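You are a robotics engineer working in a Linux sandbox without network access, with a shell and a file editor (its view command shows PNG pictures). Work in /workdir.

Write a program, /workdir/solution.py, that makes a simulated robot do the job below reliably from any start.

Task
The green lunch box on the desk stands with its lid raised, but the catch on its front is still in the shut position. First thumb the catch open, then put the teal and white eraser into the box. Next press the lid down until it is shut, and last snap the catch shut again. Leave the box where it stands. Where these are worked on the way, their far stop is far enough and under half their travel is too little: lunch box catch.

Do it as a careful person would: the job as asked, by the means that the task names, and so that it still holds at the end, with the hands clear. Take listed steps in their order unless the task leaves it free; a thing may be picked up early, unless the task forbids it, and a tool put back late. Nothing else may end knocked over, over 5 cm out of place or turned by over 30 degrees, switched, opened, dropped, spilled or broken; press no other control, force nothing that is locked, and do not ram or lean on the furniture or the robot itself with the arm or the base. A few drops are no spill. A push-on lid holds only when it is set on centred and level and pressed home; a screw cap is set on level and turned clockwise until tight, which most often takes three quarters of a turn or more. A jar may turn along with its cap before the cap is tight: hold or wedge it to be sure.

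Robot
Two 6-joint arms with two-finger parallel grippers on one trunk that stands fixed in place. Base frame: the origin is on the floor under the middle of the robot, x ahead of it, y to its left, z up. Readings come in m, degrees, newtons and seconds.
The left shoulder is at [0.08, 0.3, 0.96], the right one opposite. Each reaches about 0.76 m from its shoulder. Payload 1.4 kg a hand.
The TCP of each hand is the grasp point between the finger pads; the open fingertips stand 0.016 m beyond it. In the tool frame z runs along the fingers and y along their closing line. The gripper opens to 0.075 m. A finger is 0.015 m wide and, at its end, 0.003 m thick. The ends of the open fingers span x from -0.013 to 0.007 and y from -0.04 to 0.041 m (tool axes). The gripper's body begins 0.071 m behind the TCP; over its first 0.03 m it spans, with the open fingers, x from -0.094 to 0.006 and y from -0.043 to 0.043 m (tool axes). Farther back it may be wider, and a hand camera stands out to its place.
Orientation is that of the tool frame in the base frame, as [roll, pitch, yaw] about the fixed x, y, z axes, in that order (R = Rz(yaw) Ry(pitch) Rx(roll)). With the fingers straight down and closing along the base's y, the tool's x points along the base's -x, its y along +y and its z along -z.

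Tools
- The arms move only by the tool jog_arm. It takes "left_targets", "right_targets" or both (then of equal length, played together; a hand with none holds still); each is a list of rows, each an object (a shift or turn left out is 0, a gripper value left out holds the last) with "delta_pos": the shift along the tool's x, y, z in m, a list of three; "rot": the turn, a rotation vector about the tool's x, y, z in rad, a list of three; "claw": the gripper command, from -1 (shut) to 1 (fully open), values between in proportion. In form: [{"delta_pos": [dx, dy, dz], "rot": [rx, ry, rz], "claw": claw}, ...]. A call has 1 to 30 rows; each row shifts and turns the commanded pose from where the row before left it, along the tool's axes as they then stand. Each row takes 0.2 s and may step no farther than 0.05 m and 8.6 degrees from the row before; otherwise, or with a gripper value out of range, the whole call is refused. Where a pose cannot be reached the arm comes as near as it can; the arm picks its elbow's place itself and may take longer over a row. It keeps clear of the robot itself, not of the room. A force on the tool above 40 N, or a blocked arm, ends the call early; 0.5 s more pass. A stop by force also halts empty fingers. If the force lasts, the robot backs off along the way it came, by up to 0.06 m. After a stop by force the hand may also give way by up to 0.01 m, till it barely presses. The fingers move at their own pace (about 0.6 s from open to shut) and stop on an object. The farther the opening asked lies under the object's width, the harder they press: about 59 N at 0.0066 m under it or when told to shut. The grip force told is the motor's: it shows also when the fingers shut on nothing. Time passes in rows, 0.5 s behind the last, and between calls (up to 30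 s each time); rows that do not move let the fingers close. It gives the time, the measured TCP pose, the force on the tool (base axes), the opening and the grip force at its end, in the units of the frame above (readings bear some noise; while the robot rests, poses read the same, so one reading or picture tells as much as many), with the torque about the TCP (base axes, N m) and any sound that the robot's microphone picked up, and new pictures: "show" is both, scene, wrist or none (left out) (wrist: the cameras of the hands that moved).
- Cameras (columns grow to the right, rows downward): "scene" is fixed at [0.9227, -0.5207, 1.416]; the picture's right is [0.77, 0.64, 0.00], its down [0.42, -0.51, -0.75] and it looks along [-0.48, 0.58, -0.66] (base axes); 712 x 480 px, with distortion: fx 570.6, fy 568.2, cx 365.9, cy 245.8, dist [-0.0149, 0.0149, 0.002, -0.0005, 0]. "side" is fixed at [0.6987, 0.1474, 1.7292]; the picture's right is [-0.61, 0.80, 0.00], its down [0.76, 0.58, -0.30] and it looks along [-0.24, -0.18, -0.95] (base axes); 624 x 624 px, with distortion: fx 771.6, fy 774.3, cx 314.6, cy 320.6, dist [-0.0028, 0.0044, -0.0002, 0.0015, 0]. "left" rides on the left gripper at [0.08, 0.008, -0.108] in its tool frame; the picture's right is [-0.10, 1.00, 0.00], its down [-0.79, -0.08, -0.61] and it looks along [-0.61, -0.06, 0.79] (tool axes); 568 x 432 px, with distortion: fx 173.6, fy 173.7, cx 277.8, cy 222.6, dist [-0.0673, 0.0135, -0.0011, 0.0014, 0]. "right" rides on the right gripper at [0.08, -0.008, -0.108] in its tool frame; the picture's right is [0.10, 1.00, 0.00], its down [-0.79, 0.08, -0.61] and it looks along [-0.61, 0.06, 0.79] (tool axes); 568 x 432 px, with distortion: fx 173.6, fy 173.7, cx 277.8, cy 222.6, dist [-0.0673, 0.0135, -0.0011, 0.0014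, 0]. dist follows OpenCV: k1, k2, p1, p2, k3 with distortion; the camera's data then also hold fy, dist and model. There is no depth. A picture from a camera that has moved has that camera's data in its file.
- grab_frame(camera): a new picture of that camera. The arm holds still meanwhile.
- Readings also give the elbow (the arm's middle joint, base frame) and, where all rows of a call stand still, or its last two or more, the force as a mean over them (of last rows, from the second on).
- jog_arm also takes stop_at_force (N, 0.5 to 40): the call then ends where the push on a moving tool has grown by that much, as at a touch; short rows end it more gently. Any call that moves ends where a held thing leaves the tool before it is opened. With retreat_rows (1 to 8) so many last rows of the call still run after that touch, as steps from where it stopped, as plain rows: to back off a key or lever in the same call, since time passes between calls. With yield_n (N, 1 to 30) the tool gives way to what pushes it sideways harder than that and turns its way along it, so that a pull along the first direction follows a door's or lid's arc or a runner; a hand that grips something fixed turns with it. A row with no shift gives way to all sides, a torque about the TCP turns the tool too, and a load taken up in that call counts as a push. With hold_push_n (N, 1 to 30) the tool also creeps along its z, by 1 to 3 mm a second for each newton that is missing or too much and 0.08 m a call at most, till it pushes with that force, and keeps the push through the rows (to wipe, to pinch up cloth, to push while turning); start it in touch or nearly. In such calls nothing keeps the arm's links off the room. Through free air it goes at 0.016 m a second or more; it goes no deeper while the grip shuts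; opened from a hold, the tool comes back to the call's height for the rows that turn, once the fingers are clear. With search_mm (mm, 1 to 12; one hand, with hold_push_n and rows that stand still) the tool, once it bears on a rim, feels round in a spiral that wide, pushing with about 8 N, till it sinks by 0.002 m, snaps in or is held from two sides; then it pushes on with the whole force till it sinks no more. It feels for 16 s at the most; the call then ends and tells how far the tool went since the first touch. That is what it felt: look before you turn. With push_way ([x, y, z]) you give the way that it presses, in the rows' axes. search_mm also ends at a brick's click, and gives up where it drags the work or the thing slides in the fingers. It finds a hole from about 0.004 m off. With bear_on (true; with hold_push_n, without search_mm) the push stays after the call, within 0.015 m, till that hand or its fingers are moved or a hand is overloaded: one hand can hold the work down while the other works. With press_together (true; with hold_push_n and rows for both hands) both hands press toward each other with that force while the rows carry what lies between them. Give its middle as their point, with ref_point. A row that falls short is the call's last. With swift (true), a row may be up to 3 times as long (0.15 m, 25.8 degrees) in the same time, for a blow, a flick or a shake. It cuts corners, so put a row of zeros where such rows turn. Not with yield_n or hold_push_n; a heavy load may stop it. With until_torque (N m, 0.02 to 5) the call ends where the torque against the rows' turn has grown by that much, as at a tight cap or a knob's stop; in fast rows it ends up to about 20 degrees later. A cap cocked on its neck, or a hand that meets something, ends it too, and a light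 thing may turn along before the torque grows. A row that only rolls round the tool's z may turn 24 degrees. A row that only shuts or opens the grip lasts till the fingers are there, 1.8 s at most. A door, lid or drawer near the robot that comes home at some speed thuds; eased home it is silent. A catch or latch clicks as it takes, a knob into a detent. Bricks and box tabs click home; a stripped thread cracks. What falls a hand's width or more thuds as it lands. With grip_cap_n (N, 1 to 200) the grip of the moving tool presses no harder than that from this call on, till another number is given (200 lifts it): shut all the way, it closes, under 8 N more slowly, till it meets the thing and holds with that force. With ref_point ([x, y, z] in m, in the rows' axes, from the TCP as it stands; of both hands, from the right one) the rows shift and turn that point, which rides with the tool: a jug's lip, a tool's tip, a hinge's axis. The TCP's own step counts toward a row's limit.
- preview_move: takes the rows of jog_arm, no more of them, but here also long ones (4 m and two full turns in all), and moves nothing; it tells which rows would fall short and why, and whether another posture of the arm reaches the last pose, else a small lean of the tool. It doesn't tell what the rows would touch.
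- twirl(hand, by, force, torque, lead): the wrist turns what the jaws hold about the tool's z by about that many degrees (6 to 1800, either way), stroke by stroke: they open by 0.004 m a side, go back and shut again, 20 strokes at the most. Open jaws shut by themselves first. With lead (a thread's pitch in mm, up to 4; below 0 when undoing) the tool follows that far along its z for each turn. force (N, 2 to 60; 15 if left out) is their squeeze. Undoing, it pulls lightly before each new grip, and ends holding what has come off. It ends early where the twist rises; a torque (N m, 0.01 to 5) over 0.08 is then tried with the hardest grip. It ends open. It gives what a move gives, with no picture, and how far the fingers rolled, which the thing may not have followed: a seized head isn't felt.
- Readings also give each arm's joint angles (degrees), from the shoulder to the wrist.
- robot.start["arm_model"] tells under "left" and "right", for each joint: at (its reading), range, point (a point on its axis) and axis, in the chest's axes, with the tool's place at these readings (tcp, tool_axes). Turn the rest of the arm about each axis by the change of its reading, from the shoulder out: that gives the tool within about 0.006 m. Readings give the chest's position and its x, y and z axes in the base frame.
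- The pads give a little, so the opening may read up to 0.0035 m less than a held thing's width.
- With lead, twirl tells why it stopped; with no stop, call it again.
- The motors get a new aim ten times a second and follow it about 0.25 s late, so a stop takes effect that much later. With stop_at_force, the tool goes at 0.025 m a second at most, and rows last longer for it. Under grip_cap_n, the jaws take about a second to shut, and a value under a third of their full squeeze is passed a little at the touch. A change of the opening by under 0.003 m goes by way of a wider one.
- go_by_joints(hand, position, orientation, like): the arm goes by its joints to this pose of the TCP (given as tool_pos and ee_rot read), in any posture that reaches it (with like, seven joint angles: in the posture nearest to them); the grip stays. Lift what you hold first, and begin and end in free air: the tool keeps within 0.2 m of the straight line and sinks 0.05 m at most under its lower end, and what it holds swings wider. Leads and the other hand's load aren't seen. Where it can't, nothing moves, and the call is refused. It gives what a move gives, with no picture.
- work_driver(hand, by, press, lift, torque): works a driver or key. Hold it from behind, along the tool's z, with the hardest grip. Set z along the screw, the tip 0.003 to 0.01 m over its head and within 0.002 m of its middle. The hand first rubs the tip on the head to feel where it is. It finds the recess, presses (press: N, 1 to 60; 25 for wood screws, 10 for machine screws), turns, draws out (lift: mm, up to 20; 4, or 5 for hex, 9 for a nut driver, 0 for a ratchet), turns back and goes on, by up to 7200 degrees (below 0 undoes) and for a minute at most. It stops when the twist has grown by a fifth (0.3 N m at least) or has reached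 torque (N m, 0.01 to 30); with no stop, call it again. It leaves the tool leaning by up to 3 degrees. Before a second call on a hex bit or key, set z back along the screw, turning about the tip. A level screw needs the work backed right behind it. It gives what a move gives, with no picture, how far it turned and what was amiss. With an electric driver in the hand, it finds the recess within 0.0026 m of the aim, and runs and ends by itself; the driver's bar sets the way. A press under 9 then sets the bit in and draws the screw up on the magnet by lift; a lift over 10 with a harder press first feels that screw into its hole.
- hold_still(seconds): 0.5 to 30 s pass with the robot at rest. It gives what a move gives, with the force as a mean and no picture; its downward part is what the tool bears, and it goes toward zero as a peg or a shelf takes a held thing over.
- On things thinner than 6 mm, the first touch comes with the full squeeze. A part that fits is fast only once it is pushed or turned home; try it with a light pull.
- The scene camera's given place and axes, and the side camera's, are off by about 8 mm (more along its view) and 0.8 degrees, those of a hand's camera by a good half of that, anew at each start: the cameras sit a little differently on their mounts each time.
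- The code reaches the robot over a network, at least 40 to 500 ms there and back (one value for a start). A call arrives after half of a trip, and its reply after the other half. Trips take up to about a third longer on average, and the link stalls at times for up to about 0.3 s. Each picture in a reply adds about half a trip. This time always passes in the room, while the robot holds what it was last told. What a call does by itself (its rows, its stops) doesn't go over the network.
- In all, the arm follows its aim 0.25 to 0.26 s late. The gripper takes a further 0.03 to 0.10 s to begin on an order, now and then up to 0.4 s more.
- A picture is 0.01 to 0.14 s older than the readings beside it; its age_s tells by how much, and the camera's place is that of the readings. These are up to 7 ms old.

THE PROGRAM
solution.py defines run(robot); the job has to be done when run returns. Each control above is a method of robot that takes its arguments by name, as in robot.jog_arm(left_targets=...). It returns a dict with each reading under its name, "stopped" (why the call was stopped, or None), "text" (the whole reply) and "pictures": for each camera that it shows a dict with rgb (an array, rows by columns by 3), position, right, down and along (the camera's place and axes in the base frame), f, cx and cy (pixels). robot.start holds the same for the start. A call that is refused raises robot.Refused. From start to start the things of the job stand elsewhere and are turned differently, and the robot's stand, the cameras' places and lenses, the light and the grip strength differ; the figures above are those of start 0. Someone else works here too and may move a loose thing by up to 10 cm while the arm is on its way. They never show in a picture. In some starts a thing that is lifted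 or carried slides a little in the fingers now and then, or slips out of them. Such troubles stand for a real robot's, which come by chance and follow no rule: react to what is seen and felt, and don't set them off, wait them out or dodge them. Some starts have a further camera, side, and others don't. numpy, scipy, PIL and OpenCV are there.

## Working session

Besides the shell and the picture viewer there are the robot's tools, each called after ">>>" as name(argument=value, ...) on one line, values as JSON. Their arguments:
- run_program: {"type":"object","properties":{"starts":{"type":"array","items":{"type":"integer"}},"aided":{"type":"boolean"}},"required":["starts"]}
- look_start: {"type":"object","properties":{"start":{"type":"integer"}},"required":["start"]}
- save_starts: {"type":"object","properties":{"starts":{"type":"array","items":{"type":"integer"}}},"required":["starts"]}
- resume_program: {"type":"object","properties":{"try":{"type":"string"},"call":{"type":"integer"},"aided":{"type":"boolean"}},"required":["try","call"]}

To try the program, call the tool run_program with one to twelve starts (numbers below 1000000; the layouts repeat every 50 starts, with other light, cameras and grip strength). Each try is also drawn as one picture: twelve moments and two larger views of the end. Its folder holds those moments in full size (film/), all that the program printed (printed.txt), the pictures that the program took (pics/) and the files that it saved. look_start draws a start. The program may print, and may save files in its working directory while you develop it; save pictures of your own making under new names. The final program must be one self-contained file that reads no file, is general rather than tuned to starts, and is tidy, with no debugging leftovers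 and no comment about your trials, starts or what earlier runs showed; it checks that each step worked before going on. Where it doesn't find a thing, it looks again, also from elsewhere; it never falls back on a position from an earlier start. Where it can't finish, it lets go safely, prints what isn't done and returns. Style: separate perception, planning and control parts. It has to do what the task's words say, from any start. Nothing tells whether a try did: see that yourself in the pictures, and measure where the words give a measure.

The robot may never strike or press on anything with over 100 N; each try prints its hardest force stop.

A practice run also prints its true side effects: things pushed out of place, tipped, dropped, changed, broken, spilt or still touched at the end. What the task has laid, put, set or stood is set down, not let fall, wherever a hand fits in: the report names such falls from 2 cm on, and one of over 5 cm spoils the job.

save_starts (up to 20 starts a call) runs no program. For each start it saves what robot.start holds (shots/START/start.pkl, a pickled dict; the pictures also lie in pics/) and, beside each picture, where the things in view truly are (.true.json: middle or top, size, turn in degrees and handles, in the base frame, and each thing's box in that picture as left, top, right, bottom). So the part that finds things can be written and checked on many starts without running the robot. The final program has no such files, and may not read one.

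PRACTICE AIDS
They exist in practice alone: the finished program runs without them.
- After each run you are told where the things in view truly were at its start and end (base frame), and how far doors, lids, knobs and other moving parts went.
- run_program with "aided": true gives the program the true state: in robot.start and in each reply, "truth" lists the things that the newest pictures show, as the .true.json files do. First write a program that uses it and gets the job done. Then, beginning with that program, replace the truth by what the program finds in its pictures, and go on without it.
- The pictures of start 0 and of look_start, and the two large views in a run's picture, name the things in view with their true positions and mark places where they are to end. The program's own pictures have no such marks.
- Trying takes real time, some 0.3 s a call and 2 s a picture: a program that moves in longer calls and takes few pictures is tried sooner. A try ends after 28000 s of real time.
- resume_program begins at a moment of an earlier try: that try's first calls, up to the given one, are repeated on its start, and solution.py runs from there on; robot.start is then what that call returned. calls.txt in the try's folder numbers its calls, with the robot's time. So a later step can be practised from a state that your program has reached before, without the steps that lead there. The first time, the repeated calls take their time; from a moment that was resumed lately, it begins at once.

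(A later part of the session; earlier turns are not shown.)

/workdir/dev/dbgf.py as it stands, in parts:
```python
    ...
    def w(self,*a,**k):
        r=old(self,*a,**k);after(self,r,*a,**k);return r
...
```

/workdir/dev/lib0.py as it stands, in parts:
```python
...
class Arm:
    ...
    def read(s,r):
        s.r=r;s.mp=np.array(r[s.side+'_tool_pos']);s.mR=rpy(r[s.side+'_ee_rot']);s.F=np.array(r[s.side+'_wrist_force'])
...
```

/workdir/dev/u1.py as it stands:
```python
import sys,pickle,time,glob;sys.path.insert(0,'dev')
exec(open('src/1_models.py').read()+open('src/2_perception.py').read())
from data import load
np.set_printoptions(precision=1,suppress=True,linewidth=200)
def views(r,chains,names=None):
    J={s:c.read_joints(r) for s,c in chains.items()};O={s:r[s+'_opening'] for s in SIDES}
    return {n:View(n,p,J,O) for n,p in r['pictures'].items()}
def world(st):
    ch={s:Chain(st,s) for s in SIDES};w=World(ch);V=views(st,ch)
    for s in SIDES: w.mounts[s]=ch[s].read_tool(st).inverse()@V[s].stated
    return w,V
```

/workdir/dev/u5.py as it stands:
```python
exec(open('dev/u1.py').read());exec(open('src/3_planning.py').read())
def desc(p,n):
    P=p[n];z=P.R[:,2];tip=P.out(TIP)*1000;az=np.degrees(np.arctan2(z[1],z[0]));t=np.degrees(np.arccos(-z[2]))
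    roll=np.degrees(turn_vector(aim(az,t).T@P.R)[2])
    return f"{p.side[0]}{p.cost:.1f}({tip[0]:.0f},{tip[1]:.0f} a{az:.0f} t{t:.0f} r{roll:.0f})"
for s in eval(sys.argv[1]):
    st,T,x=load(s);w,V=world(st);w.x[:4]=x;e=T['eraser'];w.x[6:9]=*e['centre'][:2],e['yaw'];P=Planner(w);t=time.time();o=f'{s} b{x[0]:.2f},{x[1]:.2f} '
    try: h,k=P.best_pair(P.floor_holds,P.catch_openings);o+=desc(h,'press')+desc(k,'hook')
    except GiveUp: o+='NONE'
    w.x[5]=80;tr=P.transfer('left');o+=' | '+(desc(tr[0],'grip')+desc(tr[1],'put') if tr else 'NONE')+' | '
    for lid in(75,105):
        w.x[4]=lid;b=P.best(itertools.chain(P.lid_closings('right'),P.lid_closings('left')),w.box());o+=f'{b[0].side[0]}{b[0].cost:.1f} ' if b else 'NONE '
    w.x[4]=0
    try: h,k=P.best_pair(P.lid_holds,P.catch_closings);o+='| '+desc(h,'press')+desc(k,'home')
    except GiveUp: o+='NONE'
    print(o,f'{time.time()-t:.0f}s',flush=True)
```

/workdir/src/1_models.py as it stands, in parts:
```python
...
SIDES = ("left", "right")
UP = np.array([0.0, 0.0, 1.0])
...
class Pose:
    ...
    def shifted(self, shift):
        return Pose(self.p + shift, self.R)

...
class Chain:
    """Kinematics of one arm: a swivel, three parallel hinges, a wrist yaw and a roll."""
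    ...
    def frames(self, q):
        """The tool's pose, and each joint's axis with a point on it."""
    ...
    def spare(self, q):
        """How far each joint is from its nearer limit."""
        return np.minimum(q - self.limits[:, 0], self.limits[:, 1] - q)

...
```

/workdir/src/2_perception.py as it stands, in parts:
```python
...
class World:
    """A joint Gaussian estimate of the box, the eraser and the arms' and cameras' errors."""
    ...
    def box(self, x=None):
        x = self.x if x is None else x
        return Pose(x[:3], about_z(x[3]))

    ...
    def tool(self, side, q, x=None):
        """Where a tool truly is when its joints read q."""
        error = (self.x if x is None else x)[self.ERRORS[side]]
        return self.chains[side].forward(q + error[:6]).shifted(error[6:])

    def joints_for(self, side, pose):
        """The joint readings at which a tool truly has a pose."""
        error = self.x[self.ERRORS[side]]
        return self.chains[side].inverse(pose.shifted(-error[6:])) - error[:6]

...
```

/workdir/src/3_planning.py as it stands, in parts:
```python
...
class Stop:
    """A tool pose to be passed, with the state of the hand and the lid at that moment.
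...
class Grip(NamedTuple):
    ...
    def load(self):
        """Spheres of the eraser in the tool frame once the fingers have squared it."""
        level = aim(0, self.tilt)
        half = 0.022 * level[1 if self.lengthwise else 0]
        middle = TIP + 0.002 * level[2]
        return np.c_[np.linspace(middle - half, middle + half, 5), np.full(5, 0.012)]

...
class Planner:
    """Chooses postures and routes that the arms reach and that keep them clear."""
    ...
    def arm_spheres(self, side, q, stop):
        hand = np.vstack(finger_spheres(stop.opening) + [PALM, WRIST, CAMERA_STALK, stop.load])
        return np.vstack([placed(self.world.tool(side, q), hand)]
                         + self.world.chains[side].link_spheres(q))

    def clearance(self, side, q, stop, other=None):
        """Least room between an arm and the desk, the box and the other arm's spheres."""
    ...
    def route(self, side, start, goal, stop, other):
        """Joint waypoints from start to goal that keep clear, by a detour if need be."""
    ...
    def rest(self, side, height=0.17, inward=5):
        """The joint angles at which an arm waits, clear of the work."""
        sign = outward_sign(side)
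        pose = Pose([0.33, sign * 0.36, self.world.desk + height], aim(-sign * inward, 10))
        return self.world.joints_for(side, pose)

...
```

>>> run_program(starts=[2,7,28,32,8,5], aided=true)

```text
start 2: the program ran to its end; ended at 271 s after 132 calls; force stops 0; side effects: none; picture: runs/014_start2/film.png
truly, at the start (base frame, m): lunch box catch middle [0.387, -0.082, 0.807], turned to 0.0 degrees (shut 0.0, open 80.0); eraser middle [0.426, 0.156, 0.766], turned -120.0 degrees; lunch box middle [0.463, -0.062, 0.781], turned -75.0 degrees; lunch box lid middle [0.534, -0.043, 0.881], turned to 75.0 degrees (shut 0.0, open 105.0); coin middle [0.7, 0.3, 0.761], turned -90.0 degrees; front wheel middle [0.681, 0.42, 0.766], turned to 0.0 degrees (shut 0.0, open 360.0); toy car middle [0.674, 0.44, 0.773], turned -70.0 degrees; rear wheel middle [0.667, 0.46, 0.766], turned to 0.0 degrees (shut 0.0, open 360.0); tumbler middle [0.73, -0.22, 0.806], turned -90.0 degrees; sponge middle [0.72, -0.46, 0.778]; pencil middle [0.734, 0.14, 0.764], turned -8.0 degrees; coin middle [0.78, 0.3, 0.761], turned -90.0 degrees; letter block middle [0.784, 0.4, 0.777], turned -102.0 degrees; coin middle [0.79, 0.245, 0.761], turned -90.0 degrees; water bottle middle [0.83, -0.32, 0.866], turned -90.0 degrees; lid middle [0.83, -0.32, 0.97], turned -90.0 degrees
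truly, at the end (base frame, m): lunch box catch middle [0.387, -0.082, 0.807], turned to 0.0 degrees (shut 0.0, open 80.0); eraser middle [0.472, -0.039, 0.77], turned -108.0 degrees; lunch box middle [0.463, -0.062, 0.781], turned -76.0 degrees; lunch box lid middle [0.46, -0.063, 0.827], turned to -0.0 degrees (shut 0.0, open 105.0); tumbler middle [0.73, -0.22, 0.806], turned -90.0 degrees; notebook middle [0.749, 0.0, 0.766], turned -86.0 degrees; pencil middle [0.734, 0.14, 0.764], turned -8.0 degrees
truly, parts that move: lunch box catch turns from 0 (shut) to 80 (open) degrees: 0 at the start, 0 to 80 on the way, 0 at the end; lunch box lid turns from 0 (shut) to 105 (open) degrees: 75 at the start, -0 to 105 on the way, -0 at the end; front wheel turns from 0 (shut) to 360 (open) degrees: 0 at the start, 0 to 0 on the way, 0 at the end; rear wheel turns from 0 (shut) to 360 (open) degrees: 0 at the start, 0 to 0 on the way, 0 at the end
Could not yet put the eraser into the box: injected slip.
Not done: snap the catch shut (the left arm finds no clear route).
sounds ['97click', '123click'] calls 132 real 572

start 7: the program ran to its end; ended at 266 s after 144 calls; force stops 0; side effects: none; picture: runs/014_start7/film.png
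truly, at the start (base frame, m): lunch box catch middle [0.461, -0.05, 0.807], turned to 0.0 degrees (shut 0.0, open 80.0); eraser middle [0.42, 0.077, 0.766], turned 145.0 degrees; lunch box middle [0.539, -0.05, 0.781], turned -90.0 degrees; lunch box lid middle [0.613, -0.05, 0.881], turned to 75.0 degrees (shut 0.0, open 105.0); coin middle [0.65, 0.3, 0.761], turned -90.0 degrees; tumbler middle [0.68, -0.22, 0.806], turned -90.0 degrees; sponge middle [0.67, -0.46, 0.778]; front wheel middle [0.696, 0.42, 0.766], turned to 0.0 degrees (shut 0.0, open 360.0); toy car middle [0.689, 0.44, 0.773], turned -70.0 degrees; rear wheel middle [0.682, 0.46, 0.766], turned to 0.0 degrees (shut 0.0, open 360.0); coin middle [0.73, 0.3, 0.761], turned -90.0 degrees; coin middle [0.74, 0.245, 0.761], turned -90.0 degrees; water bottle middle [0.78, -0.32, 0.866], turned -90.0 degrees; lid middle [0.78, -0.32, 0.97], turned -90.0 degrees; pencil middle [0.749, 0.14, 0.764], turned -8.0 degrees; letter block middle [0.799, 0.4, 0.777], turned -102.0 degrees
truly, at the end (base frame, m): lunch box catch middle [0.46, -0.05, 0.807], turned to 0.0 degrees (shut 0.0, open 80.0); eraser middle [0.534, -0.03, 0.77], turned 146.0 degrees; lunch box middle [0.538, -0.05, 0.781], turned -90.0 degrees; lunch box lid middle [0.535, -0.05, 0.827], turned to -0.0 degrees (shut 0.0, open 105.0); coin middle [0.65, 0.3, 0.761], turned -90.0 degrees; sponge middle [0.67, -0.46, 0.778]; toy car middle [0.689, 0.44, 0.773], turned -70.0 degrees; rear wheel middle [0.682, 0.46, 0.766], turned to 0.0 degrees (shut 0.0, open 360.0); tumbler middle [0.68, -0.22, 0.806], turned -90.0 degrees; front wheel middle [0.696, 0.42, 0.766], turned to 0.0 degrees (shut 0.0, open 360.0); coin middle [0.73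, 0.3, 0.761], turned -90.0 degrees
truly, parts that move: lunch box catch turns from 0 (shut) to 80 (open) degrees: 0 at the start, 0 to 80 on the way, 0 at the end; lunch box lid turns from 0 (shut) to 105 (open) degrees: 75 at the start, -0 to 105 on the way, -0 at the end; front wheel turns from 0 (shut) to 360 (open) degrees: 0 at the start, 0 to 0 on the way, 0 at the end; rear wheel turns from 0 (shut) to 360 (open) degrees: 0 at the start, 0 to 0 on the way, 0 at the end; right hutch drawer slides from 0 (shut) to 150 (open) mm: 0 at the start, 0 to 0 on the way, 0 at the end
Could not yet put the eraser into the box: injected slip.
Done: the eraser is in the lunch box, and lid and catch are shut.
sounds ['102click', '131click'] calls 144 real 545

start 28: the program ran to its end; ended at 245 s after 122 calls; force stops 0; side effects: eraser was dropped, not set down; eraser was let fall 6 cm into its place; picture: runs/014_start28/film.png
truly, at the start (base frame, m): lunch box catch middle [0.373, -0.147, 0.807], turned to 0.0 degrees (shut 0.0, open 80.0); eraser middle [0.508, 0.116, 0.766], turned 86.0 degrees; lunch box middle [0.45, -0.133, 0.781], turned -80.0 degrees; lunch box lid middle [0.523, -0.12, 0.881], turned to 75.0 degrees (shut 0.0, open 105.0); toy car middle [0.604, 0.39, 0.773], turned -70.0 degrees; front wheel middle [0.611, 0.37, 0.766], turned to 0.0 degrees (shut 0.0, open 360.0); rear wheel middle [0.597, 0.41, 0.766], turned to 0.0 degrees (shut 0.0, open 360.0); coin middle [0.65, 0.25, 0.761], turned -90.0 degrees; tumbler middle [0.68, -0.27, 0.806], turned -90.0 degrees; letter block middle [0.714, 0.35, 0.777], turned -102.0 degrees; pencil middle [0.664, 0.09, 0.764], turned -8.0 degrees; sponge middle [0.67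, -0.51, 0.778]; coin middle [0.73, 0.25, 0.761], turned -90.0 degrees; coin middle [0.74, 0.195, 0.761], turned -90.0 degrees; water bottle middle [0.78, -0.37, 0.866], turned -90.0 degrees; notebook middle [0.679, -0.05, 0.766], turned -86.0 degrees
truly, at the end (base frame, m): lunch box catch middle [0.373, -0.147, 0.807], turned to 0.0 degrees (shut 0.0, open 80.0); eraser middle [0.435, -0.095, 0.77], turned 133.0 degrees; lunch box middle [0.45, -0.134, 0.781], turned -80.0 degrees; lunch box lid middle [0.447, -0.134, 0.827], turned to -0.0 degrees (shut 0.0, open 105.0); rear wheel middle [0.597, 0.41, 0.766], turned to 0.0 degrees (shut 0.0, open 360.0); toy car middle [0.604, 0.39, 0.773], turned -70.0 degrees; front wheel middle [0.611, 0.37, 0.766], turned to 0.0 degrees (shut 0.0, open 360.0); tumbler middle [0.68, -0.27, 0.806], turned -90.0 degrees; coin middle [0.65, 0.25, 0.761], turned -90.0 degrees; sponge middle [0.67, -0.51, 0.778]; letter block middle [0.714, 0.35, 0.777], turned -102.0 degrees; baseball cap middle [0.695, 0.537, 0.811], turned -65.0 degrees; lid middle [0.78, -0.37, 0.97], turned -90.0 degrees
truly, parts that move: lunch box catch turns from 0 (shut) to 80 (open) degrees: 0 at the start, 0 to 80 on the way, 0 at the end; lunch box lid turns from 0 (shut) to 105 (open) degrees: 75 at the start, -0 to 105 on the way, -0 at the end; front wheel turns from 0 (shut) to 360 (open) degrees: 0 at the start, 0 to 0 on the way, 0 at the end; rear wheel turns from 0 (shut) to 360 (open) degrees: 0 at the start, 0 to 0 on the way, 0 at the end
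Could not yet put the eraser into the box: injected slip.
Done: the eraser is in the lunch box, and lid and catch are shut.
sounds ['83click', '110click'] calls 122 real 530

start 32: the program ran to its end; ended at 340 s after 148 calls; force stops 0; side effects: none; picture: runs/014_start32/film.png
truly, at the start (base frame, m): lunch box catch middle [0.394, -0.055, 0.807], turned to 0.0 degrees (shut 0.0, open 80.0); eraser middle [0.451, 0.289, 0.766], turned 105.0 degrees; lunch box middle [0.471, -0.067, 0.781], turned -99.0 degrees; lunch box lid middle [0.544, -0.078, 0.881], turned to 75.0 degrees (shut 0.0, open 105.0); coin middle [0.65, 0.3, 0.761], turned -90.0 degrees; tumbler middle [0.68, -0.22, 0.806], turned -90.0 degrees; sponge middle [0.67, -0.46, 0.778]; front wheel middle [0.702, 0.42, 0.766], turned to 0.0 degrees (shut 0.0, open 360.0); toy car middle [0.695, 0.44, 0.773], turned -70.0 degrees; rear wheel middle [0.688, 0.46, 0.766], turned to 0.0 degrees (shut 0.0, open 360.0); coin middle [0.73, 0.3, 0.761], turned -90.0 degrees; coin middle [0.74, 0.245, 0.761], turned -90.0 degrees; water bottle middle [0.78, -0.32, 0.866], turned -90.0 degrees; lid middle [0.78, -0.32, 0.97], turned -90.0 degrees; pencil middle [0.755, 0.14, 0.764], turned -8.0 degrees; letter block middle [0.805, 0.4, 0.777], turned -102.0 degrees
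truly, at the end (base frame, m): lunch box catch middle [0.394, -0.054, 0.807], turned to 0.0 degrees (shut 0.0, open 80.0); eraser middle [0.47, -0.068, 0.77], turned 137.0 degrees; lunch box middle [0.471, -0.066, 0.781], turned -99.0 degrees; lunch box lid middle [0.469, -0.066, 0.827], turned to -0.0 degrees (shut 0.0, open 105.0); coin middle [0.65, 0.3, 0.761], turned -90.0 degrees; sponge middle [0.67, -0.46, 0.778]; toy car middle [0.695, 0.44, 0.773], turned -70.0 degrees; rear wheel middle [0.688, 0.46, 0.766], turned to 0.0 degrees (shut 0.0, open 360.0); front wheel middle [0.702, 0.42, 0.766], turned to 0.0 degrees (shut 0.0, open 360.0); tumbler middle [0.68, -0.22, 0.806], turned -90.0 degrees; coin middle [0.73, 0.3, 0.761], turned -90.0 degrees; coin middle [0.74, 0.245, 0.761], turned -90.0 degrees; spray bottle middle [0.7, -0.61, 0.895], turned 90.0 degrees; lid middle [0.78, -0.32, 0.97], turned -90.0 degrees
truly, parts that move: lunch box catch turns from 0 (shut) to 80 (open) degrees: 0 at the start, 0 to 80 on the way, 0 at the end; lunch box lid turns from 0 (shut) to 105 (open) degrees: 75 at the start, -0 to 105 on the way, -0 at the end; front wheel turns from 0 (shut) to 360 (open) degrees: 0 at the start, 0 to 0 on the way, 0 at the end; rear wheel turns from 0 (shut) to 360 (open) degrees: 0 at the start, 0 to 0 on the way, 0 at the end
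Done: the eraser is in the lunch box, and lid and catch are shut.
sounds ['107click', '136click'] calls 148 real 669

start 8: the program ran to its end; ended at 140 s after 64 calls; force stops 0; side effects: none; picture: runs/014_start8/film.png
truly, at the start (base frame, m): lunch box catch middle [0.437, -0.15, 0.807], turned to 0.0 degrees (shut 0.0, open 80.0); eraser middle [0.541, 0.159, 0.766], turned 41.0 degrees; lunch box middle [0.515, -0.15, 0.781], turned -90.0 degrees; lunch box lid middle [0.589, -0.15, 0.881], turned to 75.0 degrees (shut 0.0, open 105.0); rear wheel middle [0.658, 0.36, 0.766], turned to 0.0 degrees (shut 0.0, open 360.0); toy car middle [0.665, 0.34, 0.773], turned -70.0 degrees; front wheel middle [0.672, 0.32, 0.766], turned to 0.0 degrees (shut 0.0, open 360.0); tumbler middle [0.73, -0.32, 0.806], turned -90.0 degrees; coin middle [0.7, 0.2, 0.761], turned -90.0 degrees; letter block middle [0.775, 0.3, 0.777], turned -102.0 degrees; notebook middle [0.74, -0.1, 0.766], turned -86.0 degrees; coin middle [0.78, 0.2, 0.761], turned -90.0 degrees; baseball cap middle [0.756, 0.487, 0.811], turned -65.0 degrees; sponge middle [0.72, -0.56, 0.778]; pencil middle [0.725, 0.04, 0.764], turned -8.0 degrees; coin middle [0.79, 0.145, 0.761], turned -90.0 degrees
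truly, at the end (base frame, m): lunch box catch middle [0.425, -0.15, 0.787], turned to 80.0 degrees (shut 0.0, open 80.0); eraser middle [0.538, 0.161, 0.766], turned 42.0 degrees; lunch box middle [0.514, -0.151, 0.781], turned -90.0 degrees; lunch box lid middle [0.626, -0.151, 0.87], turned to 105.0 degrees (shut 0.0, open 105.0); rear wheel middle [0.658, 0.36, 0.766], turned to 0.0 degrees (shut 0.0, open 360.0); toy car middle [0.665, 0.34, 0.773], turned -70.0 degrees; front wheel middle [0.672, 0.32, 0.766], turned to 0.0 degrees (shut 0.0, open 360.0); tumbler middle [0.73, -0.32, 0.806], turned -90.0 degrees; coin middle [0.7, 0.2, 0.761], turned -90.0 degrees
truly, parts that move: lunch box catch turns from 0 (shut) to 80 (open) degrees: 0 at the start, 0 to 80 on the way, 80 at the end; lunch box lid turns from 0 (shut) to 105 (open) degrees: 75 at the start, 75 to 105 on the way, 105 at the end; rear wheel turns from 0 (shut) to 360 (open) degrees: 0 at the start, 0 to 0 on the way, 0 at the end; front wheel turns from 0 (shut) to 360 (open) degrees: 0 at the start, 0 to 0 on the way, 0 at the end
Not done: put the eraser into the box, press the lid shut, snap the catch shut (injected).
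sounds [] calls 64 real 313

start 5: the program ran to its end; ended at 432 s after 227 calls; force stops 0; side effects: none; picture: runs/014_start5/film.png
truly, at the start (base frame, m): lunch box catch middle [0.492, -0.05, 0.807], turned to 0.0 degrees (shut 0.0, open 80.0); eraser middle [0.462, 0.175, 0.766], turned 57.0 degrees; lunch box middle [0.57, -0.05, 0.781], turned -90.0 degrees; lunch box lid middle [0.644, -0.05, 0.881], turned to 75.0 degrees (shut 0.0, open 105.0); coin middle [0.7, 0.3, 0.761], turned -90.0 degrees; tumbler middle [0.73, -0.22, 0.806], turned -90.0 degrees; toy car middle [0.72, 0.44, 0.773], turned -70.0 degrees; front wheel middle [0.727, 0.42, 0.766], turned to 0.0 degrees (shut 0.0, open 360.0); rear wheel middle [0.713, 0.46, 0.766], turned to 0.0 degrees (shut 0.0, open 360.0); sponge middle [0.72, -0.46, 0.778]; coin middle [0.78, 0.3, 0.761], turned -90.0 degrees; coin middle [0.79, 0.245, 0.761], turned -90.0 degrees; pencil middle [0.78, 0.14, 0.764], turned -8.0 degrees; water bottle middle [0.83, -0.32, 0.866], turned -90.0 degrees; lid middle [0.83, -0.32, 0.97], turned -90.0 degrees
truly, at the end (base frame, m): lunch box catch middle [0.491, -0.052, 0.807], turned to 0.0 degrees (shut 0.0, open 80.0); eraser middle [0.564, -0.053, 0.77], turned 25.0 degrees; lunch box middle [0.569, -0.051, 0.781], turned -89.0 degrees; lunch box lid middle [0.567, -0.051, 0.827], turned to -0.0 degrees (shut 0.0, open 105.0); coin middle [0.7, 0.3, 0.761], turned -90.0 degrees; toy car middle [0.72, 0.44, 0.773], turned -70.0 degrees; rear wheel middle [0.713, 0.46, 0.766], turned to 0.0 degrees (shut 0.0, open 360.0); sponge middle [0.72, -0.46, 0.778]; front wheel middle [0.727, 0.42, 0.766], turned to 0.0 degrees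 (shut 0.0, open 360.0)
truly, parts that move: lunch box catch turns from 0 (shut) to 80 (open) degrees: 0 at the start, 0 to 80 on the way, 0 at the end; lunch box lid turns from 0 (shut) to 105 (open) degrees: 75 at the start, -0 to 105 on the way, -0 at the end; front wheel turns from 0 (shut) to 360 (open) degrees: 0 at the start, 0 to 0 on the way, 0 at the end; rear wheel turns from 0 (shut) to 360 (open) degrees: 0 at the start, 0 to 0 on the way, 0 at the end; right hutch drawer slides from 0 (shut) to 150 (open) mm: 0 at the start, 0 to 0 on the way, 0 at the end; radio volume knob turns from 0 (shut) to 270 (open) degrees: 0 at the start, 0 to 0 on the way, 0 at the end
Could not yet open the catch: injected.
Could not yet open the catch: the catch does not give.
Could not yet press the lid shut: injected.
Could not yet snap the catch shut: injected.
Done: the eraser is in the lunch box, and lid and catch are shut.
sounds ['166click', '215click'] calls 227 real 824
```

```bash
cd /workdir && cat dev/tr.sh; tail -32 runs/014_start2/trace.txt | cut -c1-170; echo; sed -n 1,75p runs/014_start5/trace.txt | cut -c1-170
```

```text
# usage: tr.sh rundir from to : compact trace
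awk -v a=$2 -v b=$3 '{n=$1+0; if($1=="!")n=$2+0; if(n>0)c=n; if(c>=a&&c<=b)print}' /workdir/runs/$1/trace.txt | sed "s/\['//;s/', '/ /g;s/'\]//;s/  */ /g;s/\.approach/.ap/;s/\.travel/.tr/;s/hold_down/hd/;s/ tilt 0//;s/ op 0$//" | cut -c1-190
   ! 97 {'heard': 'click'}
97 210s r sl.lower_lid (-60,2,88 a1 t50 r-90) F [-3  0  2] op 75
98 212s r sl.lower_lid (-89,1,128 a1 t50 r-89) F [-6  0  4] op 75
  100 BOX[27] True ri9 sc8 [ 1  1 -1] 452,-60,15 L0.1 C80 | 463,-62,14 tilt 0 L-0.0 C80.0
101 218s r sl.lower_lid.park (-192,-259,157 a-9 t10 r0) F [0 0 2] op 75
PAIR right 0.5 (-15,-30,77 a14 t20 r-45) left 0.0 (-80,0,50 a0 t50 r90)
103 224s r sl.press_lid.hold_down.approach.travel (-36,-31,142 a14 t20 r-45) F [0 0 0] op 0
  105 BOX[28] True ri9 sc8 [-1  0  1] 452,-59,15 L0.0 C80 | 463,-62,14 tilt 0 L-0.0 C80.0
106 227s r sl.press_lid.hold_down.approach (-25,-31,128 a15 t20 r-44) F [ 1  0 -1] op 0
107 228s r sl.press_lid.hold_down (-14,-29,92 a14 t20 r-46) F [ 1  0 -3] op 0
  108 BOX[29] True ri9 [ 0  2 -1] 453,-60,14 L0.1 C80 | 463,-62,14 tilt 0 L-0.0 C80.0
109 230s r sl.press_lid.hold_down (-15,-31,77 a14 t20 r-45) F [ 1  0 -2] op 0
110 232s r sl.press_lid.hold_down (-17,-30,74 a15 t20 r-44) F [ -1   0 -10] op 0
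  112 BOX[30] True ri8 sc8 [ 3 -3  2] 452,-58,14 L0.0 C80 | 463,-62,14 tilt 0 L-0.0 C80.0
114 242s l sc.approach.travel (-144,-3,39 a-0 t50 r89) F [ 1 -1  1] op 0
  116 BOX[31] True le10 sc8 [-2  5 -2] 452,-59,15 L0.0 C80 | 463,-62,14 tilt 0 L-0.0 C80.0
117 245s l sc.approach (-130,-0,26 a-0 t50 r90) F [1 0 0] op 0
  118 BOX[32] True le10 [-1 -1  0] 453,-58,15 L0.0 C80 | 463,-62,14 tilt 0 L-0.0 C80.0
119 247s l sc.reach_under_catch (-116,-1,12 a-0 t50 r90) F [ 0  0 -1] op 0
120 249s l sc.reach_under_catch (-109,1,12 a0 t50 r90) F [ 1  0 -1] op 0
121 250s l sc.reach_under_catch (-96,-0,10 a-0 t50 r90) F [ 1  0 -1] op 0
122 254s l sc (-93,2,35 a1 t50 r91) F [0 0 0] op 0
   ! 123 {'heard': 'click'}
123 256s l sc (-81,1,49 a0 t50 r91) F [ 1 -1  0] op 0
124 257s l sc (-81,1,47 a0 t50 r91) F [0 0 0] op 0
125 259s l sc (-108,-1,50 a0 t50 r90) F [-1  0  1] op 0
  128 BOX[33] True le10 ri7 sc8 [ 2  2 -1] [1 0 0] 452,-59,15 L0.1 C0 | 463,-62,14 tilt 0 L-0.0 C0.0
>>> Not done: snap the catch shut (the left arm finds no clear route).
129 262s l abandon.withdraw (-104,-0,51 a-0 t50 r90) F [-1  0  0] op 0
130 265s l abandon.withdraw (-142,-1,86 a-0 t50 r90) F [-10   5   7] op 0
131 267s r abandon.withdraw (-12,-33,78 a13 t20 r-46) F [ 0  0 -1] op 0
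132 271s r abandon.withdraw (-37,-40,152 a13 t21 r-46) F [-2  0  4] op 0

FAULT displaced
  7 BOX[0] True sc8 le8 ri8 [-42   0  -1] [15  0 -3] 581,-48,0 L75.0 C1 | 570,-50,0 tilt 0 L75.0 C0.0
PAIR right 3.4 (-10,-45,7 a37 t40 r45) left 0.9 (-93,0,30 a-10 t40 r0)
9 22s r oc.hold_down.approach.travel (-36,-57,107 a37 t40 r45) F [ 1  1 -2] op 0
  11 BOX[1] True ri8 sc8 [-3 -2  0] 581,-48,0 L75.0 C1 | 570,-50,0 tilt 0 L75.0 C0.0
12 24s r oc.hold_down.approach (-22,-56,98 a36 t40 r45) F [0 0 0] op 0
13 27s r oc.hold_down (-12,-45,21 a37 t40 r46) F [ 1  1 -2] op 0
  14 BOX[2] True ri9 [-2  1 -1] 583,-48,1 L74.8 C1 | 570,-50,0 tilt 0 L75.0 C0.0
15 29s r oc.hold_down (-9,-45,7 a36 t40 r45) F [0 0 1] op 0
16 31s r oc.hold_down (-10,-45,6 a36 t40 r45) F [ 0  0 -7] op 0
18 36s l oc.approach.travel (-72,-2,111 a-10 t40 r0) F [1 0 0] op 0
  20 BOX[3] True le8 sc7 [ 7  4 -3] 581,-46,1 L75.0 C1 | 570,-50,0 tilt 0 L75.2 C0.0
21 39s l oc.approach (-60,-2,96 a-10 t40 r0) F [ 1 -1 -2] op 0
22 40s l oc (-50,-2,69 a-10 t40 r-0) F [ 1 -1 -2] op 0
>>> Could not yet open the catch: injected.
23 42s r withdraw (-9,-43,7 a37 t40 r45) F [0 0 0] op 0
24 46s r withdraw (-51,-72,67 a36 t40 r45) F [-3 -2  5] op 0
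25 49s r withdraw.park (-251,-310,156 a3 t10 r-1) F [ 0  0 -1] op 0
26 54s l withdraw.park (-247,407,154 a-6 t10 r-0) F [0 0 1] op 0
  29 BOX[4] True sc7 le7 ri8 [-2 -1  3] [-5  0  2] 580,-46,0 L105.0 C1 | 570,-50,0 tilt 0 L105.0 C0.0
PAIR right 2.5 (-10,-45,6 a52 t30 r45) left 1.3 (-93,0,30 a-10 t45 r0)
30 72s r oc.hold_down.approach.travel (-31,-54,112 a51 t30 r44) F [0 1 0] op 0
  32 BOX[5] True ri8 sc7 [ 0 -3 -2] 581,-46,0 L104.8 C1 | 570,-50,0 tilt 0 L105.0 C0.0
33 74s r oc.hold_down.approach (-16,-55,98 a51 t30 r44) F [0 1 0] op 0
34 76s r oc.hold_down (-9,-47,24 a51 t30 r45) F [ 0  1 -2] op 0
35 77s r oc.hold_down (-15,-45,18 a53 t30 r46) F [ 0  0 -1] op 0
36 78s r oc.hold_down (-9,-45,19 a52 t30 r45) F [ 0  0 -1] op 0
  37 BOX[6] True ri8 [-2  1 -1] 582,-46,1 L105.0 C1 | 570,-50,0 tilt 0 L105.0 C0.0
38 80s r oc.hold_down (-10,-45,7 a52 t30 r46) F [0 0 0] op 0
39 82s r oc.hold_down (-11,-46,5 a52 t29 r45) F [ 0  0 -8] op 0
40 87s l oc.approach.travel (-70,-3,111 a-10 t45 r-0) F [0 0 0] op 0
  42 BOX[7] True le8 sc6 [-2 -1 -4] 582,-46,1 L104.6 C1 | 570,-50,0 tilt 0 L105.0 C0.0
43 89s l oc.approach (-59,-3,98 a-10 t45 r0) F [ 1 -1 -1] op 0
44 91s l oc (-51,-1,69 a-10 t45 r0) F [ 1 -1 -2] op 0
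  45 BOX[8] True le9 [-1 -1  0] 583,-46,1 L104.5 C1 | 570,-50,0 tilt 0 L105.0 C0.0
46 93s l oc (-51,-2,60 a-10 t45 r-0) F [ 2 -1 -3] op 0
47 94s l oc (-52,-1,56 a-10 t44 r0) F [0 0 0] op 0
48 96s l oc (-51,-4,59 a-10 t45 r-0) F [0 0 0] op 0
49 97s l oc (-52,0,56 a-10 t45 r1) F [ 0  0 -1] op 0
50 98s l oc (-56,-0,51 a-10 t45 r0) F [-1  0  3] op 0
51 100s l oc (-58,-1,50 a-10 t44 r0) F [-2  0  0] op 0
52 101s l oc (-61,-1,49 a-10 t44 r0) F [-3  0 -1] op 0
53 102s l oc (-65,1,46 a-10 t43 r1) F [-3  0 -1] op 0
54 104s l oc (-66,0,45 a-10 t43 r1) F [-4  1 -2] op 0
55 105s l oc (-67,1,45 a-10 t43 r1) F [-5  0 -3] op 0
56 106s l oc (-69,1,44 a-10 t42 r2) F [-6  1 -4] op 0
>>> Could not yet open the catch: the catch does not give.
57 109s l withdraw (-65,2,46 a-9 t43 r1) F [0 0 0] op 0
58 112s l withdraw (-62,1,107 a-10 t43 r1) F [-2  1  3] op 0
59 113s r withdraw (-11,-44,7 a53 t30 r46) F [ 0  0 -1] op 0
60 116s r withdraw (-30,-45,71 a53 t30 r46) F [0 0 0] op 0
61 121s l withdraw.park (-244,409,157 a-3 t11 r3) F [ 0  0 -1] op 0
62 125s r withdraw.park (-253,-310,158 a3 t11 r-1) F [ 0 -1 -2] op 0
  65 BOX[9] True sc7 le7 ri7 [-2  4  2] [-13   5   3] 580,-46,1 L104.9 C26 | 569,-49,1 tilt 0 L105.0 C25.9
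PAIR left 3.4 (10,45,7 a-46 t40 r-45) right 0.6 (-93,0,30 a0 t40 r0)
66 142s l oc.hold_down.approach.travel (-14,58,108 a-46 t40 r-45) F [ 0 -1 -1] op 0
  68 BOX[10] True le7 sc7 [-1  0 -1] 580,-46,1 L104.9 C26 | 569,-49,1 tilt 0 L105.0 C25.9
69 144s l oc.hold_down.approach (-3,56,96 a-45 t40 r-45) F [0 0 1] op 0
70 147s l oc.hold_down (11,45,22 a-46 t40 r-45) F [ 1 -1 -2] op 0
  71 BOX[11] True le7 [0 0 1] 580,-46,1 L105.0 C26 | 569,-49,1 tilt 0 L105.0 C25.9
72 149s l oc.hold_down (9,46,9 a-46 t40 r-45) F [ 1 -1 -1] op 0
73 151s l oc.hold_down (9,47,6 a-46 t40 r-45) F [ 0  0 -8] op 0
74 155s r oc.approach.travel (-72,1,108 a0 t40 r-0) F [1 0 0] op 0
  76 BOX[12] True ri8 sc7 [-4  0 -2] 581,-46,1 L104.9 C26 | 569,-50,1 tilt 0 L105.0 C26.0
77 158s r oc.approach (-60,-1,96 a-1 t39 r-1) F [ 1  1 -2] op 0
78 159s r oc (-48,-1,71 a1 t41 r1) F [ 0  0 -1] op 0
79 160s r oc (-50,1,70 a0 t40 r0) F [0 0 0] op 0
  80 BOX[13] True ri8 [ 0 -1 -1] 581,-46,1 L104.5 C26 | 569,-50,1 tilt 0 L105.0 C26.0
81 162s r oc (-53,-1,55 a-0 t40 r-0) F [ 1  0 -1] op 0
82 164s r oc (-51,-2,56 a-0 t40 r-0) F [0 0 0] op 0
83 165s r oc (-52,-0,55 a0 t40 r-0) F [-1  0  1] op 0
84 166s r oc (-50,-0,58 a-0 t40 r-0) F [0 0 0] op 0
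85 167s r oc (-58,1,51 a0 t40 r0) F [0 0 1] op 0
86 169s r oc (-65,-0,46 a-0 t39 r-1) F [-2  0 -1] op 0
87 170s r oc (-65,0,46 a0 t39 r-1) F [-2  0 -1] op 0
```

View /workdir/runs/014_start2/film.png

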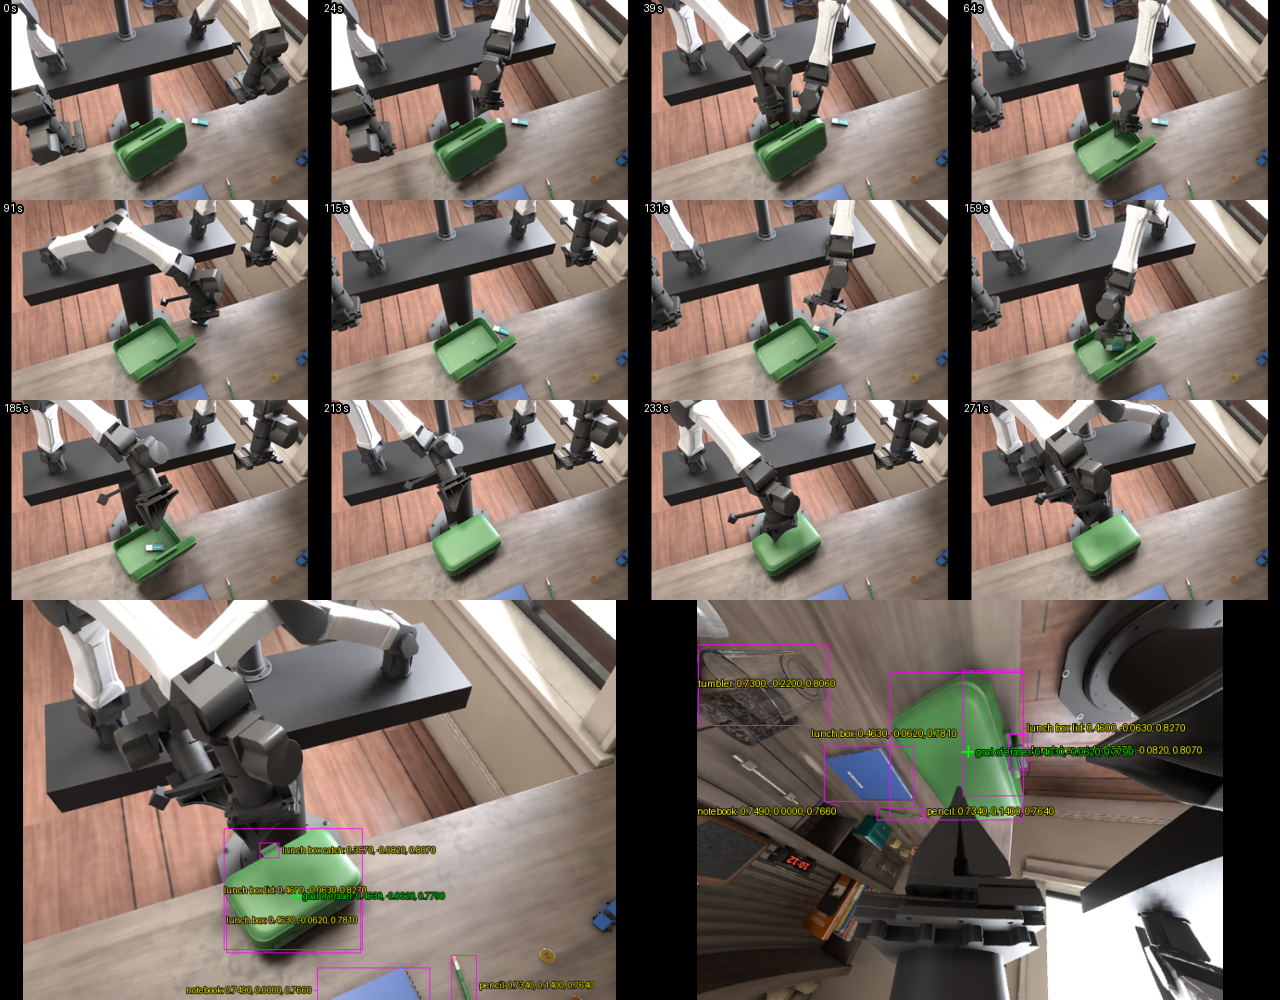

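```bash
cd /workdir && for r in runs/01[134]_*; do echo -n "$(basename $r) "; grep -E "^[0-9]+ [0-9]+s [lr] oc \(" $r/trace.txt | sed -E 's/^[0-9]+ [0-9]+s [lr] oc \((-?[0-9]+),(-?[0-9]+),(-?[0-9]+) a(-?[0-9]+) t([0-9]+).*F \[ *(-?[0-9]+) +(-?[0-9]+) +(-?[0-9]+)\].*/\1,\3,t\5,F\6/' | awk -F, '$2<64{printf "%s,%s(%s) ",$1,$2,substr($4,2); t=$3} END{print t}'; done; cat dev/ov.py
```

```text
011_start0 -50,60(1) -56,53(-1) -57,52(-3) -58,51(-4) -60,51(-3) -82,29(-1) -89,34(2) -90,34(0) t51
011_start11 -53,54(0) -53,54(1) -52,53(-2) -52,59(0) -57,52(-2) -61,52(0) -62,52(-1) -78,40(1) -93,35(1) -91,35(0) t55
011_start16 -52,56(1) -59,49(-1) -61,48(-2) -66,47(-2) -66,46(-3) -68,46(-4) -70,45(-5) -95,31(-3) -92,33(1) -92,33(0) t35
011_start26 -52,62(2) -51,63(1) -49,61(1) -50,60(0) -57,52(-1) -61,51(-1) -63,51(-1) -63,51(-3) -84,28(0) -94,34(1) -93,34(0) t55
013_start10 -53,56(1) -51,58(1) -50,62(1) -49,63(0) -57,54(-2) -61,53(-2) -62,52(-3) -63,52(-3) -84,30(-1) -92,35(1) -92,35(-1) t55
013_start11 -53,51(-1) -53,58(1) -52,61(0) -57,53(-1) -60,51(-3) -70,45(-1) -77,39(0) -91,34(0) -91,33(-1) t56
013_start21 -52,58(2) -51,59(1) -49,63(-1) -54,52(0) -55,56(-1) -63,55(0) -64,54(-1) -64,54(-1) -86,34(1) -90,41(1) -92,35(0) t55
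013_start24 -51,57(2) -58,52(0) -60,51(-2) -62,50(-3) -77,43(0) -90,33(1) -90,33(-1) t41
013_start26 -52,57(1) -52,57(0) -51,60(0) -56,56(-1) -59,53(-2) -62,52(-2) -78,40(0) -91,35(1) -92,35(0) t56
013_start27 -52,56(1) -59,50(0) -60,48(-3) -74,44(0) -90,33(1) -90,33(0) t36
014_start2 -53,54(1) -59,52(1) -63,51(-1) -83,43(1) -90,33(2) -90,33(0) t30
014_start28 -55,51(0) -56,52(0) -53,54(0) -54,53(0) -61,49(0) -63,48(-2) -85,43(-1) -91,32(1) -91,32(0) t21
014_start32 -53,54(1) -53,55(0) -58,51(-1) -61,49(-2) -63,49(-3) -85,38(0) -89,32(1) -90,33(0) t36
014_start5 -51,60(2) -52,56(0) -51,59(0) -52,56(0) -56,51(-1) -58,50(-2) -61,49(-3) -65,46(-3) -66,45(-4) -67,45(-5) -69,44(-6) -53,55(1) -51,56(0) -52,55(-1) -50,58(0) -58,51(0) -65,46(-2) -65,46(-2) -66,46(-3) -67,46(-4) -88,31(-3) -90,34(1) -90,34(0) t41
014_start7 -51,57(2) -58,51(-1) -59,49(-3) -60,49(-3) -66,47(-3) -67,47(-4) -70,46(-5) -90,31(-3) -90,33(1) -90,33(0) t40
014_start8 -52,56(1) -56,54(0) -61,50(-2) -61,50(-2) -63,50(-3) -92,33(-1) -89,32(1) -90,32(0) t35
exec(open('dev/u1.py').read())
f=sys.argv[1];L=pickle.load(open(f'runs/{f}/log.pkl','rb'));tiles=[]
for i in map(int,sys.argv[2:]):
    e=L['log'][i];w=World({s:Chain(L['start'],s) for s in SIDES});w.mounts={k:Pose(*m) for k,m in e['mounts'].items()};w.x=e['after']
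    for v in e['views']:
        V=View(v['name'],v['picture'],v['joints'],v['openings']);w.mask_robot(V);im=V.rgb.copy();im[~V.free]=im[~V.free]*.6+(60,0,0)
        cam=w.camera(V);solids=w.box_shape(w.x) if e['kind']=='box' else w.sleeve_shape(w.x,cam.p);o=Outline(V,cam,solids)
        im=cv2.resize(im,None,fx=1,fy=1)
        for p in V.project(cam,o.points(solids)): cv2.circle(im,(int(round(p[0])),int(round(p[1]))),1,(255,0,255),-1)
        im=cv2.resize(im,(640,480));cv2.putText(im,f"{i} {v['name']}",(5,20),0,.6,(255,255,0),2);tiles.append(im)
if len(tiles)%2: tiles.append(tiles[0]*0)
cv2.imwrite('dev/m1.png',np.vstack([np.hstack(tiles[i:i+2]) for i in range(0,len(tiles),2)])[...,::-1])
```

```bash
cd /workdir && cat > dev/u19.py <<'E'
exec(open('dev/u5.py').read().split('for s in eval')[0])
L=pickle.load(open('runs/014_start2/log.pkl','rb'));st=L['start']
ch={s:Chain(st,s) for s in SIDES};w=World(ch);e=L['log'][33];w.x=e['after'];P=Planner(w)
J=e['views'][0]['joints'];print(J)
other=P.arm_spheres('right',J['right'],Stop());goal=P.rest('left');print(goal)
t=time.time()
print('start',P.clearance('left',J['left'],Stop(),other),P.clearance('left',J['left'],Stop()),time.time()-t)
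for q in np.linspace(J['left'],goal,25): print(np.round(w.tool('left',q).p*1000),round(P.clearance('left',q,Stop(),other)*1000),round(P.clearance('left',q,Stop())*1000))
try: print(P.route('left',J['left'],goal,Stop(),other))
except GiveUp as x: print(x)
for n,side,c,cmd,q,*_ in L['joints'][-16:]: print(n,side,c,q,cmd-q)
E
python3 dev/u19.py '[]'
```

```text
{'left': array([ 70.5,  60.8,  62. ,  48.2, 138.9,  -8.8]), 'right': array([ 32.3,  29.6,  98.1,  30.1,  91.4, -40.2])}
[-10.6   2.2 111.6  53.5  86.6 -16.6]
start 0.018763302540164672 0.018763302540164672 0.004216670989990234
[338. -89. 821.] 19 19
[356. -69. 827.] -2 -2
[372. -49. 834.] -8 -2
[386. -28. 840.] -34 -3
[398.  -6. 846.] -66 -2
[409.  17. 852.] -81 3
[418.  39. 858.] -79 9
[425.  62. 864.] -78 24
[430.  85. 870.] -46 41
[434. 108. 875.] -20 59
[435. 131. 880.] 6 77
[436. 153. 885.] 33 92
[434. 175. 890.] 59 102
[431. 196. 895.] 82 115
[427. 217. 900.] 107 131
[421. 236. 904.] 130 149
[414. 255. 908.] 154 160
[406. 272. 912.] 160 160
[397. 288. 915.] 160 160
[387. 303. 919.] 160 160
[377. 317. 922.] 160 160
[366. 330. 924.] 160 160
[354. 341. 927.] 160 160
[342. 351. 929.] 160 160
[330. 360. 932.] 160 160
the left arm finds no clear route
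107 right sl.press_lid.hold_down [ 32.8  28.8  95.2  34.   92.  -40.2] [-0.3  0.3  0.7 -0.7  0.2 -0.4]
109 right sl.press_lid.hold_down [ 32.2  29.4  97.9  30.1  91.8 -40.1] [-0.3  0.5  0.4 -0.3 -0.2 -0.2]
110 right sl.press_lid.hold_down [ 32.3  29.7  98.   30.2  91.4 -40.2] [-0.1  3.4  2.1  4.5 -1.8  0.7]
114 left sc.approach.travel [ 75.1  61.6  63.2  50.3 139.3  -1.8] [-0.   0.4  0.2 -0.8  0.6 -1.1]
117 left sc.approach [ 73.3  63.4  62.6  47.4 139.3  -5. ] [-0.2  0.6 -0.4 -0.3  0.2 -0.4]
119 left sc.reach_under_catch [ 71.5  64.7  63.4  43.5 139.2  -7.6] [-0.1  0.8  0.2  0.2 -0.2  0.2]
120 left sc.reach_under_catch [ 70.7  64.6  63.7  42.7 139.3  -8.2] [-0.1  0.4  0.2 -0.2 -0.4 -0.2]
121 left sc.reach_under_catch [ 69.2  64.6  64.4  40.  138.9 -11.2] [-0.2  0.3 -0.1  0.1 -0.4 -0.1]
122 left sc [ 68.8  61.8  63.5  44.1 138.6 -11.6] [-0.3 -1.2 -0.5  0.3 -0.1 -0.4]
123 left sc [ 67.4  60.4  63.1  43.9 138.4 -13.7] [-0.4 -1.5  0.2 -0.8  0.4 -0.4]
124 left sc [ 67.4  60.5  63.3  43.7 138.3 -13.6] [-0.2 -0.3 -0.4  0.2  0.3 -0.2]
125 left sc [ 70.5  60.8  62.   48.2 138.9  -8.8] [ 0.2  0.3  0.1 -0.   0.7  0.5]
129 left abandon.withdraw [ 70.3  60.7  61.7  48.  139.   -9. ] [ 0.1 -0.3  0.1  0.2  0.1  0. ]
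130 left abandon.withdraw [ 74.7  59.2  56.1  60.2 139.   -2.2] [ 2.7  0.9 -4.6  7.5  0.4  4.4]
131 right abandon.withdraw [ 32.3  29.5  97.8  30.2  91.9 -40.1] [-0.2  0.   0.3 -0.3 -0.4 -0.2]
132 right abandon.withdraw [ 32.5  18.9  95.5  42.9  91.9 -40.1] [ 0.2 -0.9 -0.6  0.5  0.1  0.5]
```

```bash
cd /workdir && cat >> dev/u19.py <<'E'
print('----')
n,side,c,cmd,q,*_=[j for j in L['joints'] if j[0]==130][0]
for qq in (J['left'],q,cmd):
    S=P.arm_spheres('left',qq,Stop());D=cdist(S[:,:3],other[:,:3])-S[:,3:]-other[:,3];i,j=np.unravel_index(D.argmin(),D.shape)
    print(D.min(),i,j,len(S),S[i]*1000,other[j]*1000,'minx',S[:-18][(S[:-18,0]-S[:-18,3]).argmin()]*1000, 'links',w.chains['left'].frames(qq)[2]*1000)
E
python3 dev/u19.py '[]' | sed -n '/----/,$p'; python3 -c "
import cv2,glob
print(sorted(glob.glob('/workdir/runs/014_start2/film/*'))[-4:])"
```

```text
----
0.03963616690167242 59 95 114 [ 332.7 -182.6  898.9    9. ] [ 385.6 -196.1  940.5   20. ] minx [ 179.7 -176.5  968.9   50. ] links [[  60.   300.   919.1]
 [  66.7  281.1  960. ]
 [ 143.4   63.9 1088.8]
 [ 222.9 -161.  1006.8]
 [ 239.8 -208.7  939.9]
 [ 253.1 -166.5  910.8]]
0.002567289757939177 88 98 114 [ 145.1 -186.9 1006.4   50. ] [ 121.  -261.4 1051.8   38. ] minx [ 145.1 -186.9 1006.4   50. ] links [[  60.   300.   919.1]
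 [  65.3  280.7  960. ]
 [ 125.    62.  1095.2]
 [ 190.1 -176.4 1044.6]
 [ 202.  -220.   974. ]
 [ 217.9 -176.7  947.8]]
-0.01228191405405591 88 98 114 [ 122.6 -193.2 1018.9   50. ] [ 121.  -261.4 1051.8   38. ] minx [ 122.6 -193.2 1018.9   50. ] links [[  60.   300.   919.1]
 [  64.4  280.5  960. ]
 [ 114.2   57.3 1091.8]
 [ 168.8 -186.6 1057.5]
 [ 177.6 -226.1  984.1]
 [ 195.3 -182.   960.6]]
['/workdir/runs/014_start2/film/08_185s.png', '/workdir/runs/014_start2/film/09_213s.png', '/workdir/runs/014_start2/film/10_233s.png', '/workdir/runs/014_start2/film/11_271s.png']
```

View /workdir/start0/pics/000_scene.png

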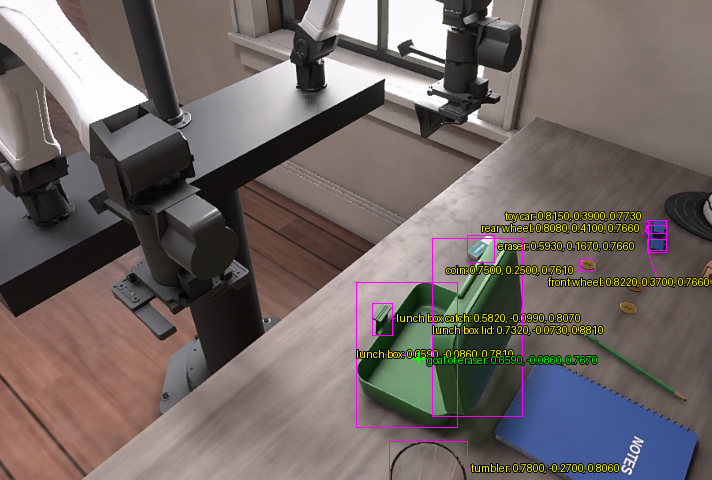

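```bash
cd /workdir && cat >> dev/u19.py <<'E'
print('====')
start=J['left'];first,last=w.tool('left',start),w.tool('left',goal);back=-w.box().R[:,0]
def room(path):
    if any(np.any(w.chains['left'].spare(q)<P.LEAST_SPARE) for q in path[1:-1]): return -9
    return min(P.clearance('left',q,Stop(),other) for q in np.vstack([np.linspace(a,b,2+int(np.abs(b-a).max()/2.5)) for a,b in zip(path,path[1:])]))
res=[]
for lift,ret,aside in itertools.product((0,.04,.08),(0,.03,.06,.1),(0,.05,.1,.16,.24)):
    sh=lift*UP+ret*back+aside*np.array([0,1,0])
    res.append((round(room([start,w.joints_for('left',first.shifted(sh)),goal])*1000),lift,ret,aside))
print(sorted(res)[::-1][:20])
E
python3 dev/u19.py '[]' | sed -n '/====/,$p'; cat dev/ed.py
```

```text
====
[(19, 0.04, 0.1, 0.24), (19, 0, 0.1, 0.24), (16, 0.04, 0.1, 0.16), (15, 0, 0.06, 0.24), (14, 0.04, 0.06, 0.16), (13, 0.08, 0.1, 0.16), (11, 0, 0.1, 0.16), (10, 0.08, 0.1, 0.24), (10, 0, 0.06, 0.16), (9, 0.04, 0.06, 0.24), (9, 0.04, 0.03, 0.16), (8, 0, 0.03, 0.24), (8, 0, 0.03, 0.16), (3, 0.08, 0.06, 0.16), (3, 0, 0, 0.16), (-1, 0.04, 0.03, 0.24), (-1, 0.04, 0, 0.16), (-8, 0.08, 0.06, 0.24), (-10, 0.08, 0.03, 0.16), (-13, 0, 0, 0.24)]
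def edit(p,pairs):
    s=open('/workdir/src/'+p).read()
    for a,b in pairs:
        assert s.count(a)==1,(p,s.count(a),a)
        s=s.replace(a,b)
    open('/workdir/src/'+p,'w').write(s)
def between(p,a,b,new):
    s=open('/workdir/src/'+p).read();assert s.count(a)==1,(a,s.count(a));i=s.index(a);j=s.index(b,i) if b else len(s)
    open('/workdir/src/'+p,'w').write(s[:i]+new+s[j:])
```

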